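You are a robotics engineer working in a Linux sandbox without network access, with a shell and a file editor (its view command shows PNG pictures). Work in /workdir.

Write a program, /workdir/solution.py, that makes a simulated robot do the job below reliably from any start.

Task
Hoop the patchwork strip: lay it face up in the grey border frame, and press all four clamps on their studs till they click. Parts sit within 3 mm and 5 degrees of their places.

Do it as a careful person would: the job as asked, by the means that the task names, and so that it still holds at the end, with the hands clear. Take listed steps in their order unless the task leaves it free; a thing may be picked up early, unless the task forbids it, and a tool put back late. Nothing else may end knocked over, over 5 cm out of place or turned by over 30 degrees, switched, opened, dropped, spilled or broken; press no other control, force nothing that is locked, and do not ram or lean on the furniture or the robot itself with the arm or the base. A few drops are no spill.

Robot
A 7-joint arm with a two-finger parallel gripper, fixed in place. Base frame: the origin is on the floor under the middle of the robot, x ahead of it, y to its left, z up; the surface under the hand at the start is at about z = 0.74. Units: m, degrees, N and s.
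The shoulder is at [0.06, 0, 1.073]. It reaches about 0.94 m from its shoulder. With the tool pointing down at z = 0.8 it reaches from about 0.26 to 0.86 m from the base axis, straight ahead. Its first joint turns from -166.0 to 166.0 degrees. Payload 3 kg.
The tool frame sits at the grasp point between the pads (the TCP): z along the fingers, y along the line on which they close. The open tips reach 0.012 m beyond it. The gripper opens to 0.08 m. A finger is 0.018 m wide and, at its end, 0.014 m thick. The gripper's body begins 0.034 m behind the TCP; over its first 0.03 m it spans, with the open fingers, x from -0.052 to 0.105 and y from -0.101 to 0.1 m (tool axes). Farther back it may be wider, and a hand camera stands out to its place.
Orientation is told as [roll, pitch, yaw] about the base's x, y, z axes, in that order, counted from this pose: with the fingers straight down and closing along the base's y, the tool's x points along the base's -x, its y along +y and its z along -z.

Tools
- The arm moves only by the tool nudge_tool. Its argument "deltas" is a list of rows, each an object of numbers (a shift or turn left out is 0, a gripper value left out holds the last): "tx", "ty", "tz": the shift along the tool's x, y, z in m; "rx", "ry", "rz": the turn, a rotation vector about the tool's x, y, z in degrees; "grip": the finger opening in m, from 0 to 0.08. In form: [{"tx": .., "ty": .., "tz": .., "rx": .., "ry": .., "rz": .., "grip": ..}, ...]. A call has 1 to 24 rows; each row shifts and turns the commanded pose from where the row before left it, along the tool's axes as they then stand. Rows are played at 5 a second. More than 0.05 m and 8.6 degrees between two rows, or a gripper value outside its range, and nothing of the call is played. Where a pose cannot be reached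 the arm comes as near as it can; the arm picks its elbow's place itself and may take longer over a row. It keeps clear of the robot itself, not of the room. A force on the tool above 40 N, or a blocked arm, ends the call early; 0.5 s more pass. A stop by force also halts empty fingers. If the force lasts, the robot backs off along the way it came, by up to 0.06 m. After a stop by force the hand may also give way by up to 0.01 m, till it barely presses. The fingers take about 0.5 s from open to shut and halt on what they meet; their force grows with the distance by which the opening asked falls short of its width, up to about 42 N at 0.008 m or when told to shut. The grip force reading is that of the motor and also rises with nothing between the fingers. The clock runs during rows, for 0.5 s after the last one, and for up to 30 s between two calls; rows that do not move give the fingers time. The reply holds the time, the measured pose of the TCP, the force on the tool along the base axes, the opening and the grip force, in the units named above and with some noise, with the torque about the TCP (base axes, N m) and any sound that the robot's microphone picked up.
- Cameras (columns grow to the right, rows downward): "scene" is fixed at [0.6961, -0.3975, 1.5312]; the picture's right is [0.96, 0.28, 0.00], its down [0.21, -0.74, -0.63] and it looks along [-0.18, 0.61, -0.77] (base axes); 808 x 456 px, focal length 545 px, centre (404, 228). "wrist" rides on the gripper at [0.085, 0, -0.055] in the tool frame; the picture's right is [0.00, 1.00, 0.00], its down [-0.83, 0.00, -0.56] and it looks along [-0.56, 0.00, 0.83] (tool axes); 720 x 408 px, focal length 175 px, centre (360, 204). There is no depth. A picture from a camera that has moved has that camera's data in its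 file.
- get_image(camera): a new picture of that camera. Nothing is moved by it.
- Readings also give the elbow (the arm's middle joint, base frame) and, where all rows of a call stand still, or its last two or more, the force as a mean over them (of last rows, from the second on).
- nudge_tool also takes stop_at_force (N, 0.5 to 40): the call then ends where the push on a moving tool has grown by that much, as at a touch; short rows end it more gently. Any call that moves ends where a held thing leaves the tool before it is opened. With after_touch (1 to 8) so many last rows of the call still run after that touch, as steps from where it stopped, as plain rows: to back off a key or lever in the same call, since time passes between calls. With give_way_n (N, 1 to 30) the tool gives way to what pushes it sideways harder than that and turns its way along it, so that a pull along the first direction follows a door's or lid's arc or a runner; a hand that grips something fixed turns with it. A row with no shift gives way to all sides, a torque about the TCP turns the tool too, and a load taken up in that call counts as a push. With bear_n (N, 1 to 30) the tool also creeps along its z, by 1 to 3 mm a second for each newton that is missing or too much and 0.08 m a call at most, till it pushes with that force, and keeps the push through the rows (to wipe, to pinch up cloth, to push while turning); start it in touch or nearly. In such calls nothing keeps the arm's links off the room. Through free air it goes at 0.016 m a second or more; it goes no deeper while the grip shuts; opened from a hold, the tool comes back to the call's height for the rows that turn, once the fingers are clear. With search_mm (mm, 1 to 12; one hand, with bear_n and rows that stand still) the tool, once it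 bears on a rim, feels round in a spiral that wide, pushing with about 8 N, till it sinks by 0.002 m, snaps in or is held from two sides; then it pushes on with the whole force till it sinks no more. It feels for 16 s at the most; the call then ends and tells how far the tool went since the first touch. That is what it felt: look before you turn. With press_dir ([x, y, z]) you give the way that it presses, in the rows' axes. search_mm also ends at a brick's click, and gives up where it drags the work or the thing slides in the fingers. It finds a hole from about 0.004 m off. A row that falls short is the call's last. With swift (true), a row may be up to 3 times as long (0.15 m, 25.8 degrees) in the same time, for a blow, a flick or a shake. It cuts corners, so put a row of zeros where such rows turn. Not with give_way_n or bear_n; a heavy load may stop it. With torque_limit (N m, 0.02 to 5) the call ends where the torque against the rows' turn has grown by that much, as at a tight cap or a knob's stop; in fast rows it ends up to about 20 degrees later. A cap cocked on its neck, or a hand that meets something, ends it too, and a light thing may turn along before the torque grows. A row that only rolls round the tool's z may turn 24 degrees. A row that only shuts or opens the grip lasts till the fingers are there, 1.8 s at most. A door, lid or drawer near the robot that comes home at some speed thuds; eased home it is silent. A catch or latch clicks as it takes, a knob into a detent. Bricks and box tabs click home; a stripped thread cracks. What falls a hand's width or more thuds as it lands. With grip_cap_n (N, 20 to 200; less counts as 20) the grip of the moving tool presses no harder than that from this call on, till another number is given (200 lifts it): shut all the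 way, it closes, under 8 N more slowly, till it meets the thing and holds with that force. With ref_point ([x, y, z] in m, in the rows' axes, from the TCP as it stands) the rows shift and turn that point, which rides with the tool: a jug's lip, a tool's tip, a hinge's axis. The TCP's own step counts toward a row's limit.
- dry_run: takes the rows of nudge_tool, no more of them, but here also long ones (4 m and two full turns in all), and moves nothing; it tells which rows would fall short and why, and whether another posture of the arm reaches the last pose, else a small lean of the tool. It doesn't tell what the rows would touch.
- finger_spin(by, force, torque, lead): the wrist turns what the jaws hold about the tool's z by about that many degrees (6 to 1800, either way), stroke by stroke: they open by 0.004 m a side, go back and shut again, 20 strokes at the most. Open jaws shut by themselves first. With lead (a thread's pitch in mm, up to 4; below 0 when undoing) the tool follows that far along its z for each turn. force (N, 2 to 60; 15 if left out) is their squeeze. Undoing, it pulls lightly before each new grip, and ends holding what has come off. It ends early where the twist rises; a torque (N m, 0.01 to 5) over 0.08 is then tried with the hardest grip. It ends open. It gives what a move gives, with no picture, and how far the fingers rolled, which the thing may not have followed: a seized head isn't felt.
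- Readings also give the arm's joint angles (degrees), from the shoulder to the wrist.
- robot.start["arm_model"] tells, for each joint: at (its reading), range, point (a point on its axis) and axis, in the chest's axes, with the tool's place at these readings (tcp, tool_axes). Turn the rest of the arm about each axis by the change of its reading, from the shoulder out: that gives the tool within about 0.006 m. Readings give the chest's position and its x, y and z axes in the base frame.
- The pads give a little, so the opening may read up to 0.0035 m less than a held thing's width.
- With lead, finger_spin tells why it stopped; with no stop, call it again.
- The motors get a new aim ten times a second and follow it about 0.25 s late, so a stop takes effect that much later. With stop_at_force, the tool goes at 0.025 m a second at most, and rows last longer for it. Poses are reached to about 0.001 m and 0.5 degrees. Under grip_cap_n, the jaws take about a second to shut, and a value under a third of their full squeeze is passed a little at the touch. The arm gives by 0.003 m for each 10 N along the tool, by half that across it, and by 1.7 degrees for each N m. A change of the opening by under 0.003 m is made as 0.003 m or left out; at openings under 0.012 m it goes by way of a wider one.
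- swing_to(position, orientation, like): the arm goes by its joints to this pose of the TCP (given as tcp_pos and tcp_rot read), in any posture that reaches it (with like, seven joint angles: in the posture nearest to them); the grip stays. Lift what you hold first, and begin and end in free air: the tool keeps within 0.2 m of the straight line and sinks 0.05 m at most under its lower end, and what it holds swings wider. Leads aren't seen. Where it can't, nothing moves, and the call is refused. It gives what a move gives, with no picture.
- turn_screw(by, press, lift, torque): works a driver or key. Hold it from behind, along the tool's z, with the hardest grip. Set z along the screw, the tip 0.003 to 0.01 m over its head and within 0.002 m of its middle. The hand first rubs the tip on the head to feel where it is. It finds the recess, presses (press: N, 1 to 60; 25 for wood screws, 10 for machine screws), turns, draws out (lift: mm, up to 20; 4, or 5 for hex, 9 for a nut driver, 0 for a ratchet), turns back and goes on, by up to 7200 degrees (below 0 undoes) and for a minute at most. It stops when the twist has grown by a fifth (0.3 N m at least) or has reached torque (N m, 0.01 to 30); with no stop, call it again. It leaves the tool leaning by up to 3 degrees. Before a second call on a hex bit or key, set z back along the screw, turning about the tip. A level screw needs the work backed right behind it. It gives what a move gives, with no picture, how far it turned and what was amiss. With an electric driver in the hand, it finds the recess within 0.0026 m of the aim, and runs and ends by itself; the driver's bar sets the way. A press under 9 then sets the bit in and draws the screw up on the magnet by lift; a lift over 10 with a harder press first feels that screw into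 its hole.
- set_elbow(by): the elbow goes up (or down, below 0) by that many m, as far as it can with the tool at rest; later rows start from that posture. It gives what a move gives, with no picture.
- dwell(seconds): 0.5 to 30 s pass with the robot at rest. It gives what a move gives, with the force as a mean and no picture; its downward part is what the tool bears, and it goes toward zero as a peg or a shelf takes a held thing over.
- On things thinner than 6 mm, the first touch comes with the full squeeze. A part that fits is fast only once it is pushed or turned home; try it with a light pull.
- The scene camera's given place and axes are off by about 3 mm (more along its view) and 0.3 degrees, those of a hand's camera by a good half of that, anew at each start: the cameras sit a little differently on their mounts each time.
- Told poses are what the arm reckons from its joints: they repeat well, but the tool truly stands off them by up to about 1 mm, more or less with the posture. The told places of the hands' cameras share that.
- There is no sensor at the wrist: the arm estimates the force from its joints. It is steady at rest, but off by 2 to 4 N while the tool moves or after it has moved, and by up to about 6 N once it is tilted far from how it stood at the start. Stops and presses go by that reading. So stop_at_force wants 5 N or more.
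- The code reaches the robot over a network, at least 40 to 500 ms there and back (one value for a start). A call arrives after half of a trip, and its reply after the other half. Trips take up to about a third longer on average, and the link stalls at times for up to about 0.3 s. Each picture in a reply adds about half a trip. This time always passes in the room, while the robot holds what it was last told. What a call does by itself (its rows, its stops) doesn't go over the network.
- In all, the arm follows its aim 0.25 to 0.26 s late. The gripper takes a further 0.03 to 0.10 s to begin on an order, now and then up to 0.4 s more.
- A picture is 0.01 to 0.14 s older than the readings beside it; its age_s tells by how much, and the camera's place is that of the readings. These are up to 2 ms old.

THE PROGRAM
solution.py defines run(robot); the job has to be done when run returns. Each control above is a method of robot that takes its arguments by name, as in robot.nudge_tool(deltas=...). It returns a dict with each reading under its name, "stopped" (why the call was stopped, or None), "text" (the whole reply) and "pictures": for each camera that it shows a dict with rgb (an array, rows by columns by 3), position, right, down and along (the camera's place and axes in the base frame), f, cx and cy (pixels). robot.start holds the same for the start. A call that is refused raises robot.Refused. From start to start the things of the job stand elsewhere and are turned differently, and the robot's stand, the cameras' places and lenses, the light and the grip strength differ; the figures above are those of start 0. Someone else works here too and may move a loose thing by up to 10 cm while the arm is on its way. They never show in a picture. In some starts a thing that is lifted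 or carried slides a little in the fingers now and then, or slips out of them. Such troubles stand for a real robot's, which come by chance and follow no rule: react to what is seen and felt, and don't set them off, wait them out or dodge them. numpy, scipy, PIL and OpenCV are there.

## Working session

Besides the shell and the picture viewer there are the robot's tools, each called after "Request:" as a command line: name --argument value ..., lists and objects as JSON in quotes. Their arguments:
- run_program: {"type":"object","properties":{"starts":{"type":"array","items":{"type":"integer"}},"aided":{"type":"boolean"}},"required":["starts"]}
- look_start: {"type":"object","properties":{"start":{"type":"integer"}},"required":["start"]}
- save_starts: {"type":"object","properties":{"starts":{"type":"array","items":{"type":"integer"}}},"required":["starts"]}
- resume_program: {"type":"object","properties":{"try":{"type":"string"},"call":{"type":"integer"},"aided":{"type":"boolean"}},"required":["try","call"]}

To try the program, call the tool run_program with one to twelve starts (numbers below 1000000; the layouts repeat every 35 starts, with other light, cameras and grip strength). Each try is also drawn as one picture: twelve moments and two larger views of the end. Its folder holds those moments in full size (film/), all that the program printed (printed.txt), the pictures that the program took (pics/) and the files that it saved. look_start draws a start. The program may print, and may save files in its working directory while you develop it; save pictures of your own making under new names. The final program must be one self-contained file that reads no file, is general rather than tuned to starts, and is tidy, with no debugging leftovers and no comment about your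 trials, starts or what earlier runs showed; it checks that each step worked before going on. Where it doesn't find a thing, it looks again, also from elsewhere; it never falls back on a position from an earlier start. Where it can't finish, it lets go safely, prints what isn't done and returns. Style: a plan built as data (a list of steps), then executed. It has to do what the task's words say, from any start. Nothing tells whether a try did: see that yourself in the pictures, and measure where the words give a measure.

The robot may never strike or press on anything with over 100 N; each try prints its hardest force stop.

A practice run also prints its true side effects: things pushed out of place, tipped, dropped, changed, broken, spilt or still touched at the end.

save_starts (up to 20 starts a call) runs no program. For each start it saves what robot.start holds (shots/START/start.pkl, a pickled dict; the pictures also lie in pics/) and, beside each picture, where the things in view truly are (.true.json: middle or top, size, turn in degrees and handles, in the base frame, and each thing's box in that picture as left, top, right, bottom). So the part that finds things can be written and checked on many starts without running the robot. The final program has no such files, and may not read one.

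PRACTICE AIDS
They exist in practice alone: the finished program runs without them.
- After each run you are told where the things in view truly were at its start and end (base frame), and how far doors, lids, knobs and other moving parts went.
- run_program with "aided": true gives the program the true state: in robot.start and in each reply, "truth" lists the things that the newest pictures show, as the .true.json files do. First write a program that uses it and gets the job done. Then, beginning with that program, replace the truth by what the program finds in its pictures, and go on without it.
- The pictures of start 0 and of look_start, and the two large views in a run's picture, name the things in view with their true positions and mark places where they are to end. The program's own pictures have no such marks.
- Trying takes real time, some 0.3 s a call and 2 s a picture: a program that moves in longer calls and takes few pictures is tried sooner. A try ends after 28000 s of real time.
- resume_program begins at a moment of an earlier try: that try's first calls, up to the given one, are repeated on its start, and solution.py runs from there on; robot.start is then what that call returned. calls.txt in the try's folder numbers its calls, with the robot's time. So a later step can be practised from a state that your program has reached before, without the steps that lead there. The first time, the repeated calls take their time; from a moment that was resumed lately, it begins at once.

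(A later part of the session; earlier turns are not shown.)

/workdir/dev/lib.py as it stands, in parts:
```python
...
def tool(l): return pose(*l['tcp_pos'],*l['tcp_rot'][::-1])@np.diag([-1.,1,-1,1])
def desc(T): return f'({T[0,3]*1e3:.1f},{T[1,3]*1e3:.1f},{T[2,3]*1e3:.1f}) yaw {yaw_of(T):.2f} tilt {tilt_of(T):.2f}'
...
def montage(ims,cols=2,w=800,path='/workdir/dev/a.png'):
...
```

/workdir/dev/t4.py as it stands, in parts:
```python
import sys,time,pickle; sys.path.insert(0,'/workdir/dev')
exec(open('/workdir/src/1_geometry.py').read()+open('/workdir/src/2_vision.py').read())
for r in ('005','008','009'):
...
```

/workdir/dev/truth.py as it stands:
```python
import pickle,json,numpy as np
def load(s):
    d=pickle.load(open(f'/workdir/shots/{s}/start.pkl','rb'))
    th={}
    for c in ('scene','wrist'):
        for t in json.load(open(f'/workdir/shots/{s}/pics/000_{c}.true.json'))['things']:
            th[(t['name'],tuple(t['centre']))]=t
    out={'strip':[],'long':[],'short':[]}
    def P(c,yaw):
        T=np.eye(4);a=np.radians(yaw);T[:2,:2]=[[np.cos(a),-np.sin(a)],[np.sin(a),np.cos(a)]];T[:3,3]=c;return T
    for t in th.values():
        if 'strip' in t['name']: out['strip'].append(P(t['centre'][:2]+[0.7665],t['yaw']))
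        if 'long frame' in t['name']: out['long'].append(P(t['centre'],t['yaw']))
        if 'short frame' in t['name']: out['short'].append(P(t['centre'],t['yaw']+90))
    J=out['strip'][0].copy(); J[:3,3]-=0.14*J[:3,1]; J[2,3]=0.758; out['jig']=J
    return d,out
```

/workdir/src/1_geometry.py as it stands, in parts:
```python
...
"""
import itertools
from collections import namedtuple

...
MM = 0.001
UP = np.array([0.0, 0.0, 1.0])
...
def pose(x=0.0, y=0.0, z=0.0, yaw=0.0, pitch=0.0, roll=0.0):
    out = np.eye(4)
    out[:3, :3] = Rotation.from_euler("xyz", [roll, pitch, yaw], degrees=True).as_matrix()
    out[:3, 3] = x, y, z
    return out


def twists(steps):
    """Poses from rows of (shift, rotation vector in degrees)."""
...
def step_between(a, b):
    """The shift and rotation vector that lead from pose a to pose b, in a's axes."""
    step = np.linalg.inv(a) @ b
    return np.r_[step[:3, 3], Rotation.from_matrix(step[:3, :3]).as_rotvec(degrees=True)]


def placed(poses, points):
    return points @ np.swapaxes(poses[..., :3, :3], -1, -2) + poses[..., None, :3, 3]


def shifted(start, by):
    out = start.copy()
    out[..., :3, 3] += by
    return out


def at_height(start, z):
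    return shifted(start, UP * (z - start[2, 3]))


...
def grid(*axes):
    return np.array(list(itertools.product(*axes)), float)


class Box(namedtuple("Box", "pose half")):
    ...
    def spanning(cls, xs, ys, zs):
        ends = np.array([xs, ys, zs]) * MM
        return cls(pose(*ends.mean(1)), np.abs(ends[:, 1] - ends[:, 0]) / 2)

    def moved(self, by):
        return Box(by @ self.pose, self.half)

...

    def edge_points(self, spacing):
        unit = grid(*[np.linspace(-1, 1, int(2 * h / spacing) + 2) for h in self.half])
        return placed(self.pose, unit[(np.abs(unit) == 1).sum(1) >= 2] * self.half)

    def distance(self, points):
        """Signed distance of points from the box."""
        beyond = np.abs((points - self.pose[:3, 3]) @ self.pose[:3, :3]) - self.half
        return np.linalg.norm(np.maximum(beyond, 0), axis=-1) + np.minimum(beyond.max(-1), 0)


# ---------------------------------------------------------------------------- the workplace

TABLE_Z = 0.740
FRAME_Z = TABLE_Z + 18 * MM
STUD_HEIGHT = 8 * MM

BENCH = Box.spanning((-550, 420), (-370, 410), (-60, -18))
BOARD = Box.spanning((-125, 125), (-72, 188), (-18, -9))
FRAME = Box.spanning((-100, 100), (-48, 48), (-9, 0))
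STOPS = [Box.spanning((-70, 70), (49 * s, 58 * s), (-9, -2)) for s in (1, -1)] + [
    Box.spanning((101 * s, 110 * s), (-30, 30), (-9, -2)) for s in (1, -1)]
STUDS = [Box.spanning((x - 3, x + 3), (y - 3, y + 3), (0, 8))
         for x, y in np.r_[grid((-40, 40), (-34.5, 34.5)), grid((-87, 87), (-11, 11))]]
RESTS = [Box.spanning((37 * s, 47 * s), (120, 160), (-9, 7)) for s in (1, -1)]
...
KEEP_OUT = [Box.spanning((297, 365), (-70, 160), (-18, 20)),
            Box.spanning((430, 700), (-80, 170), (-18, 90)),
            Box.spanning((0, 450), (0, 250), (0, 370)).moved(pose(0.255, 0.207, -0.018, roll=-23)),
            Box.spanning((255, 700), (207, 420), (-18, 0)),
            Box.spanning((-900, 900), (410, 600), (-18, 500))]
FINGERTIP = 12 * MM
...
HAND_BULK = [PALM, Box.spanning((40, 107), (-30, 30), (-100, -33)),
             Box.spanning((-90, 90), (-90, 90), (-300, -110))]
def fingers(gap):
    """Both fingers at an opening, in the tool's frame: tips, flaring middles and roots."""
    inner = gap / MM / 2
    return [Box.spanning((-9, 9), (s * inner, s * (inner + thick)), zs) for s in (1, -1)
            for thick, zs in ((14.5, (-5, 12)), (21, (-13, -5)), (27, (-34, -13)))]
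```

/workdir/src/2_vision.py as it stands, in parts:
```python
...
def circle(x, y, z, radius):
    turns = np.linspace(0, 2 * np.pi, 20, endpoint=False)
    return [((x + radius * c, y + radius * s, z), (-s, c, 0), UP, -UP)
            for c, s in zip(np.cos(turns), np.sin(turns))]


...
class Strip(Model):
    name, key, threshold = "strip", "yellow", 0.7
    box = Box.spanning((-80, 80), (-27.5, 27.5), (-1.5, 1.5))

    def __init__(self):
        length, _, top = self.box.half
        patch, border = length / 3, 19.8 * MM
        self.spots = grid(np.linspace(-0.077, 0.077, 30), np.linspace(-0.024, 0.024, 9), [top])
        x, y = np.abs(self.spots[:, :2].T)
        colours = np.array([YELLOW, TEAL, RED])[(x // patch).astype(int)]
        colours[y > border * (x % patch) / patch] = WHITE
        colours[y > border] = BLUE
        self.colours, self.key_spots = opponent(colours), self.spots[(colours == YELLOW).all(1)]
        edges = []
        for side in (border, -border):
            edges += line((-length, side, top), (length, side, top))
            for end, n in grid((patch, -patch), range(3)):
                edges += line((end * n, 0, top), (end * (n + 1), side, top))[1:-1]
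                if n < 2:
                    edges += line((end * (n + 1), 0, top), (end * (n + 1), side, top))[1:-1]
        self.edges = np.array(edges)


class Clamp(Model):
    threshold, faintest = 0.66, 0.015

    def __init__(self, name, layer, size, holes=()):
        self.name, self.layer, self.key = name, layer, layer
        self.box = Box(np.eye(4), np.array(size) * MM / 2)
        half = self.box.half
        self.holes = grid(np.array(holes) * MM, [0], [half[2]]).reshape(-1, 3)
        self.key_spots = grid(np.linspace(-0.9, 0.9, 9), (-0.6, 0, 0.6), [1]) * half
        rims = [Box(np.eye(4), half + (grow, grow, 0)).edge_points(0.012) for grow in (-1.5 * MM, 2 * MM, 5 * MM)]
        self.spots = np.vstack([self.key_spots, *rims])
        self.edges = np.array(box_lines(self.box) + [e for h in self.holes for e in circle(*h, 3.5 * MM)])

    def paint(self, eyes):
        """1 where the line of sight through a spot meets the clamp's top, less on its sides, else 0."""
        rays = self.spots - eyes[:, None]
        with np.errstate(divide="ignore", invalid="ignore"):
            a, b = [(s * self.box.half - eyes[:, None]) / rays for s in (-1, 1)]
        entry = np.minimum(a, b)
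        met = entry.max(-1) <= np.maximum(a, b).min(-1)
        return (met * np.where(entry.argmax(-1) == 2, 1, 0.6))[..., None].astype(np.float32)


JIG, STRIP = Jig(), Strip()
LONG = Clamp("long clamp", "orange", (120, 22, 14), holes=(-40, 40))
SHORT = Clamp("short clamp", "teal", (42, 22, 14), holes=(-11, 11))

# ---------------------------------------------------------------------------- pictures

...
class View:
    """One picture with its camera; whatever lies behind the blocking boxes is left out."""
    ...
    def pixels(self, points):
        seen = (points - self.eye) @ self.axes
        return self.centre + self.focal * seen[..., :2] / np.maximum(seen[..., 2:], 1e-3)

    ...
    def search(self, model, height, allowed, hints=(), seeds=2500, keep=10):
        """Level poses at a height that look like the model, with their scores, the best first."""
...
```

```bash
cd /workdir; python - <<'EOF'
p='src/1_geometry.py'; s=open(p).read()
s=s.replace('''    def edge_points(self, spacing):
        unit = grid(*[np.linspace(-1, 1, int(2 * h / spacing) + 2) for h in self.half])
        return placed(self.pose, unit[(np.abs(unit) == 1).sum(1) >= 2] * self.half)
''','''    def edge_points(self, spacing, faces=2):
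        """Points on the box's edges, or with faces=1 all over its surface."""
        unit = grid(*[np.linspace(-1, 1, int(2 * h / spacing) + 2) for h in self.half])
        return placed(self.pose, unit[(np.abs(unit) == 1).sum(1) >= faces] * self.half)
''')
s=s.replace('''        return np.linalg.norm(np.maximum(beyond, 0), axis=-1) + np.minimum(beyond.max(-1), 0)
''','''        return np.linalg.norm(np.maximum(beyond, 0), axis=-1) + np.minimum(beyond.max(-1), 0)

    def covers(self, points, margin=0.0):
        """Whether points lie over or under the box."""
        beyond = np.abs((points - self.pose[:3, 3]) @ self.pose[:3, :3]) - self.half
        return (beyond[..., :2] < margin).all(-1)


def clearance(points, boxes):
    return min(box.distance(points).min() for box in boxes)
''')
s+='''

@functools.lru_cache(maxsize=None)
def hand_points(gap):
    return np.vstack([box.edge_points(5 * MM, faces=1 if box.pose[2, 3] > 0 else 2) for box in fingers(gap)]
                     + [box.edge_points(20 * MM) for box in HAND_BULK])
'''
s=s.replace("import itertools\n","import functools\nimport itertools\n")
open(p,'w').write(s)
EOF
cat > src/3_arm.py <<'EOF'


# ---------------------------------------------------------------------------- the arm

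DOWN = np.diag([-1.0, 1.0, -1.0, 1.0])
WRIST_BEHIND, WRIST_ASIDE = 0.207, 0.088
STRETCH_LIMITS, ROLL_LIMITS = (0.33, 0.711), (-105, 195)
FAST, SLOW, CREEP = 40 * MM, 5 * MM, 1.5 * MM    # the length of a row
POSE_SLACK = np.array([0.7 * MM] * 3 + [0.4] * 3)


class Trouble(Exception):
    """Something did not go as it should."""


class Arm:
    """Moves by poses.  Rows count from the commanded pose, so that is kept as the aim."""

    def __init__(self, robot):
        self.robot, self.clicked = robot, False
        self.shoulder = np.add(robot.start["chest position"], robot.start["arm_model"]["point"][0])
        self.read(robot.start)
        self.aim = self.pose

    def read(self, reply):
        self.pose = pose(*reply["tcp_pos"], *reply["tcp_rot"][::-1]) @ DOWN
        self.gap, self.stopped = reply["finger_gap"], reply.get("stopped")
        self.clicked |= re.search(r"heard:.*(snap|click)", reply.get("text", "")) is not None

    def play(self, rows, **options):
        self.read(self.robot.nudge_tool(deltas=rows, **options))
        if self.stopped:
            self.aim = self.pose

    def posture(self, poses):
        """The distance from shoulder to wrist, and the hand's roll, at poses of the tool."""
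        axis, ahead = poses[..., :3, 2], -poses[..., :3, 0]
        flange = poses[..., :3, 3] - WRIST_BEHIND * axis - self.shoulder
        along = (flange * axis).sum(-1)
        outward = flange - along[..., None] * axis
        roll = np.degrees(np.arctan2((np.cross(ahead, outward) * axis).sum(-1), (outward * ahead).sum(-1)))
        return np.hypot(along, np.linalg.norm(outward, axis=-1) - WRIST_ASIDE), (roll + 135) % 360 - 135

    def reaches(self, poses, spare=0.0):
        stretch, roll = self.posture(poses)
        return ((STRETCH_LIMITS[0] < stretch) & (stretch < STRETCH_LIMITS[1] - spare)
                & (ROLL_LIMITS[0] < roll) & (roll < ROLL_LIMITS[1]))

    def path(self, targets, pace, start=None):
        """Poses a row apart; the hand turns about the vertical, the way round that the wrist allows."""
        poses = [self.aim if start is None else start]
        for end in targets:
            begin = poses[-1]
            a, b = [complex(*(p[:2, 3] - self.shoulder[:2])) for p in (begin, end)]
            turn = self.posture(end)[1] - self.posture(begin)[1] + np.angle(b / a, deg=True)
            rest = step_between(begin, pose(yaw=-turn) @ end) * (0, 0, 0, 1, 1, 1)
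            way = end[:3, 3] - begin[:3, 3]
            count = int(max(np.linalg.norm(way) / pace, (abs(turn) + np.linalg.norm(rest)) / 8)) + 1
            for share in np.arange(1, count + 1) / count:
                poses.append(pose(yaw=share * turn) @ begin @ twists(share * rest)[0])
                poses[-1][:3, 3] = begin[:3, 3] + share * way
        return poses[1:]

    def follow(self, poses, **options):
        """Go through the poses and settle; tell whether the way was free."""
        while poses:
            now, poses = poses[:22], poses[22:]
            rows = [dict(zip(("tx", "ty", "tz", "rx", "ry", "rz"), step_between(a, b).tolist()))
                    for a, b in zip([self.aim] + now, now)]
            self.aim = now[-1]
            self.play(rows + ([] if poses else [{}, {}]), **options)
            if self.stopped:
                return False
        return True

    def move(self, *targets, pace=FAST):
        """Move through free air, and once more if the tool is not quite there."""
        for legs in (targets, targets[-1:]):
            if not self.follow(self.path(legs, pace)):
                raise Trouble(f"the arm was stopped: {self.stopped}")
            off = step_between(self.aim, self.pose)
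            self.aim = self.aim @ twists(off - np.clip(off, -POSE_SLACK, POSE_SLACK))[0]
            if (np.abs(off) < 1.5 * POSE_SLACK).all():
                return

    def rise(self, by):
        self.move(shifted(self.aim, UP * by), pace=2 * SLOW)

    def lower(self, z, force, gently=12 * MM):
        """Go straight down to a height, the last part gently; tell whether a touch ended it."""
        end = at_height(self.aim, z)
        near = at_height(end, min(z + gently, self.aim[2, 3]))
        if self.follow(self.path([near], SLOW) + self.path([end], CREEP, near), stop_at_force=force):
            return False
        if "force" not in self.stopped:
            raise Trouble(f"the arm was stopped: {self.stopped}")
        self.aim = at_height(end, self.pose[2, 3])
        return True

    def grip(self, opening, force=200):
        self.play([{"grip": float(opening)}, {}], grip_cap_n=force)

    def bear(self, force, **options):
        """Push straight down with a force, then let it ease."""
        self.play([{}] * 6, bear_n=force, press_dir=(-self.pose[2, :3]).tolist(), **options)
EOF
cat > src/4_grasps.py <<'EOF'


# ---------------------------------------------------------------------------- ways to take a part

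Grasp = namedtuple("Grasp", "hold width opening cost")    # hold: the tool in the part's frame


@functools.lru_cache(maxsize=None)
def grasps(model):
    """Ways to pinch a part from above, the plainest first."""
    found, half = [], model.box.half
    for turn in (0, 180, 90, 270):
        length, width = 2 * half[:2] if turn % 180 == 0 else 2 * half[1::-1]
        if width > 0.06:
            continue
        offsets = [x * MM for x in (0, 6, -6, 14, -14, 28, -28, 42, -42, 52, -52) if abs(x) * MM < length / 2 - 6 * MM]
        for offset, lean, tip, slant, margin in itertools.product(
                offsets, range(-40, 41, 10), model.tip_heights, (0, 6, -6, 11, -11), (6 * MM, 3.5 * MM)):
            opening, slope = width + 2 * margin, np.sin(np.radians(abs(slant)))
            # The lowest corner of the fingertips stands that high over the part's underside.
            height = tip + (opening / 2 + 14 * MM) * slope
            if height + width / 2 * slope > 2 * half[2] - min(4 * MM, half[2]):
                continue
            height += 9 * MM * np.sin(np.radians(abs(lean)))
            hold = (pose(yaw=turn) @ pose(offset, 0, height - half[2], pitch=lean, roll=slant)
                    @ pose(z=FINGERTIP) @ DOWN)
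            cost = (abs(offset) / (8 * MM) + abs(lean) / 5 + abs(slant) / 1.5 + (margin < 5 * MM)
                    + abs(tip - model.tip_heights[0]) / (1.5 * MM) + (turn % 180 > 0))
            found.append(Grasp(hold, width, opening, cost))
    return sorted(found, key=lambda grasp: grasp.cost)


def best_grasp(arm, model, part, obstacles, spare=0.0):
    """The reachable grasp that best combines plainness with room for the hand, and that room."""
    options = grasps(model)
    tools = part @ np.array([grasp.hold for grasp in options])
    turning = np.abs(arm.posture(tools)[1] - arm.posture(arm.pose)[1]) / 360
    best, least = (None, 0.0), np.inf
    for index in np.nonzero(arm.reaches(tools, spare))[0]:
        grasp = options[index]
        if grasp.cost > least:
            break
        # The hand goes down by touch, so it needs no room under the fingertips.
        room = clearance(placed(shifted(tools[index], 3 * MM * UP), hand_points(grasp.opening)), obstacles)
        cost = grasp.cost + turning[index] + max(0, 4 - room / MM) + 25 * (room < LEAST_ROOM)
        if cost < least:
            best, least = (grasp, room), cost
    return best


LEAST_ROOM = 1.4 * MM
EOF
sed -i 's/^import itertools$/import itertools\nimport re/' src/1_geometry.py
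python - <<'EOF'
p='/workdir/src/2_vision.py'; s=open(p).read()
s=s.replace('''    box = Box.spanning((-80, 80), (-27.5, 27.5), (-1.5, 1.5))
''','''    box = Box.spanning((-80, 80), (-27.5, 27.5), (-1.5, 1.5))
    tip_heights = (-1.5 * MM,)
''')
s=s.replace('''    threshold, faintest = 0.66, 0.015
''','''    threshold, faintest = 0.66, 0.015
    tip_heights = (3 * MM, 0.5 * MM, 8.5 * MM)
''')
open(p,'w').write(s)
EOF
cat > dev/t6.py <<'EOF'
exec(open('/workdir/dev/lib.py').read())
from truth import load
class R: pass
for s in range(35):
    d,o=load(s); r=R(); r.start=d; arm=Arm(r); J=o['jig']
    parts=[(m,T) for m,k in((STRIP,'strip'),(LONG,'long'),(SHORT,'short')) for T in o[k]]
    out=f'{s}:'; t=time.time()
    for m,T in parts:
        obs=[b.moved(J) for b in [BENCH,BOARD,FRAME,*STOPS,*STUDS,*RESTS,*KEEP_OUT]]+[n.box.moved(U) for n,U in parts if U is not T]
        g,room=best_grasp(arm,m,T,obs)
        if g is None: out+=f' | {m.name[:5]} NONE r={np.hypot(T[0,3]-.06,T[1,3]):.3f}'; continue
        if g.cost<.1 and room>.004: continue
        e=Rotation.from_matrix((g.hold@DOWN)[:3,:3]).as_euler('xyz',degrees=True); tip=placed(g.hold,np.array([[0,0,.012]]))[0]*1e3
        out+=f' | {m.name[:5]} c{g.cost:.1f} room{room*1e3:.1f} off{tip[0]+tip[1]:.0f} z{tip[2]+m.box.half[2]*1e3:.1f} lean{e[1]:.0f} sl{e[0]:.0f} w{g.width*1e3:.0f}/{g.opening*1e3:.0f}'
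    print(out,f'{time.time()-t:.1f}s')
print([len(grasps(m)) for m in (STRIP,LONG,SHORT)],len(hand_points(.03)))
EOF
python dev/t6.py
```

```text
0: | long  c2.0 room6.0 off0 z4.6 lean-10 sl0 w22/34 | short c1.8 room6.0 off14 z3.0 lean0 sl0 w22/34 0.3s
1: | long  c8.4 room2.5 off-6 z11.6 lean-20 sl0 w22/34 0.2s
2: | strip c1.8 room17.5 off14 z-1.5 lean0 sl0 w55/67 | long  c4.0 room6.0 off0 z6.1 lean-20 sl0 w22/34 0.0s
3: | short c1.0 room1.8 off0 z3.0 lean0 sl0 w42/54 0.1s
4: | long  c11.2 room6.0 off42 z7.5 lean30 sl0 w22/34 0.0s
5: | short c3.0 room6.0 off0 z4.6 lean-10 sl0 w42/54 0.0s
6: | long  c9.0 room3.4 off0 z6.4 lean0 sl11 w22/34 | short c2.0 room6.0 off0 z4.6 lean-10 sl0 w22/34 0.0s
7: | long  c9.2 room6.0 off-42 z6.1 lean-20 sl0 w22/34 | long  c2.8 room4.0 off14 z3.0 lean0 sl0 w22/29 | short c1.8 room2.9 off14 z3.0 lean0 sl0 w22/34 0.1s
8: 0.0s
9: | long  c6.8 room6.0 off-6 z7.8 lean-10 sl6 w22/34 0.0s
10: | long  c1.0 room3.7 off0 z3.0 lean0 sl0 w22/29 | long  c2.8 room5.3 off6 z4.6 lean-10 sl0 w22/34 | short c2.8 room2.2 off14 z3.0 lean0 sl0 w22/29 0.1s
11: | long  c2.0 room6.0 off0 z4.6 lean-10 sl0 w22/34 0.0s
12: | strip c0.8 room17.5 off6 z-1.5 lean0 sl0 w55/67 | long  c7.8 room6.0 off-14 z7.5 lean30 sl0 w22/34 0.0s
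13: | strip c1.8 room17.5 off14 z-1.5 lean0 sl0 w55/67 0.0s
14: | short c1.0 room6.0 off0 z3.0 lean0 sl0 w42/54 0.0s
15: | short c1.8 room6.0 off14 z3.0 lean0 sl0 w22/34 0.0s
16: | long  c4.8 room6.0 off6 z6.1 lean20 sl0 w22/34 | short c3.0 room6.0 off0 z4.6 lean-10 sl0 w42/54 0.0s
17: | long  c4.0 room6.0 off0 z6.1 lean20 sl0 w22/34 | short c3.7 room2.5 off0 z8.5 lean0 sl0 w22/34 0.1s
18: | short c0.8 room5.3 off-6 z3.0 lean0 sl0 w22/34 | short c1.0 room6.0 off0 z3.0 lean0 sl0 w42/54 0.0s
19: | long  c10.5 room-3.0 off52 z6.1 lean-20 sl0 w22/34 0.2s
20: | strip c0.8 room17.5 off6 z-1.5 lean0 sl0 w55/67 | short c2.0 room6.0 off0 z4.6 lean-10 sl0 w22/34 0.0s
21: | short c1.0 room6.0 off0 z3.0 lean0 sl0 w42/54 0.0s
22: | long  c19.5 room3.8 off-52 z9.5 lean-20 sl11 w22/34 0.0s
23: 0.0s
24: | strip c1.8 room17.5 off14 z-1.5 lean0 sl0 w55/67 | short c5.0 room4.9 off0 z7.3 lean0 sl6 w42/54 0.1s
25: | strip c1.8 room17.5 off14 z-1.5 lean0 sl0 w55/67 | short c4.8 room5.9 off6 z6.1 lean-20 sl0 w22/34 0.0s
26: | long  c1.0 room4.8 off0 z3.0 lean0 sl0 w22/29 0.0s
27: | short c1.0 room6.0 off0 z3.0 lean0 sl0 w42/54 0.0s
28: | long  c4.5 room4.0 off28 z3.0 lean0 sl0 w22/29 | short c1.0 room6.0 off0 z3.0 lean0 sl0 w42/54 0.1s
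29: | short c1.8 room4.4 off-6 z3.0 lean0 sl0 w22/29 0.0s
30: | long  c7.5 room4.3 off-52 z3.0 lean0 sl0 w22/29 0.3s
31: | long  c4.0 room5.9 off0 z6.2 lean0 sl6 w22/34 | short c3.0 room2.1 off0 z4.6 lean-10 sl0 w42/54 0.1s
32: 0.0s
33: | short c4.0 room5.9 off0 z6.1 lean-20 sl0 w22/34 | short c0.8 room5.0 off-6 z3.0 lean0 sl0 w22/34 0.0s
34: | long  c3.5 room6.0 off28 z3.0 lean0 sl0 w22/34 | short c7.0 room6.0 off0 z7.5 lean30 sl0 w42/54 | short c3.7 room2.5 off0 z8.5 lean0 sl0 w22/34 0.2s
[396, 3564, 1872] 596
```

```bash
cd /workdir; cat > dev/t7.py <<'EOF'
exec(open('/workdir/dev/lib.py').read())
from truth import load
class R: pass
ims=[]
for s in (19,1,30,22):
    d,o=load(s); r=R(); r.start=d; arm=Arm(r); J=o['jig']
    parts=[(m,T) for m,k in((STRIP,'strip'),(LONG,'long'),(SHORT,'short')) for T in o[k]]
    v=View(d['pictures']['scene']); im=d['pictures']['scene']['rgb'][...,::-1].copy()
    for b in KEEP_OUT[:4]:
        for p in v.pixels(b.moved(J).edge_points(.01)): cv2.circle(im,tuple(p.astype(int)),1,(0,0,255),-1)
    for m,T in parts[1:3]:
        obs=[b.moved(J) for b in [BENCH,BOARD,FRAME,*STOPS,*STUDS,*RESTS,*KEEP_OUT]]+[n.box.moved(U) for n,U in parts if U is not T]
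        g,room=best_grasp(arm,m,T,obs)
        P=placed(shifted(T@g.hold,3*MM*UP),hand_points(g.opening)); ds=[b.distance(P).min() for b in obs]
        print(s,desc(T),'jig',desc(np.linalg.inv(J)@T),room,np.argmin(ds),hand_points(g.opening)[obs[np.argmin(ds)].distance(P).argmin()])
        for p in v.pixels(P[:480]): cv2.circle(im,tuple(p.astype(int)),0,(0,255,0),-1)
    ims.append(im)
montage(ims,2,808)
EOF
python dev/t7.py
```

```text
19 (835.0,413.0,747.0) yaw -116.00 tilt 0.00 jig (-76.0,222.0,-11.0) yaw -26.00 tilt 0.00 -0.0030000000000000547 1 [0.009 0.017 0.012]
19 (715.0,137.0,747.0) yaw 59.00 tilt 0.00 jig (200.0,102.0,-11.0) yaw 149.00 tilt 0.00 0.006000000000000026 0 [-0.009  0.017  0.012]
1 (828.0,287.0,747.0) yaw 82.00 tilt 0.00 jig (0.0,215.0,-11.0) yaw 172.00 tilt 0.00 0.0024999999999998947 1 [0.009 0.027 0.012]
1 (680.0,89.0,747.0) yaw -107.00 tilt 0.00 jig (198.0,67.0,-11.0) yaw -17.00 tilt 0.00 0.006000000000000026 0 [-0.009  0.017  0.012]
30 (465.0,348.0,747.0) yaw 11.00 tilt 0.00 jig (-161.0,-148.0,-11.0) yaw 101.00 tilt 0.00 0.006000000000000026 0 [-0.009  0.017  0.012]
30 (691.0,-74.0,747.0) yaw -168.00 tilt 0.00 jig (261.0,78.0,-11.0) yaw -78.00 tilt 0.00 0.004347077274710669 17 [ 0.009 -0.042 -0.017]
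22 (911.0,75.0,747.0) yaw -66.00 tilt 0.00 jig (-88.0,298.0,-11.0) yaw 24.00 tilt 0.00 0.0037670720012231915 0 [ 0.009 -0.032  0.012]
22 (515.0,-238.0,747.0) yaw 178.00 tilt 0.00 jig (225.0,-98.0,-11.0) yaw -92.00 tilt 0.00 0.006000000000000026 0 [-0.009  0.017  0.012]
```

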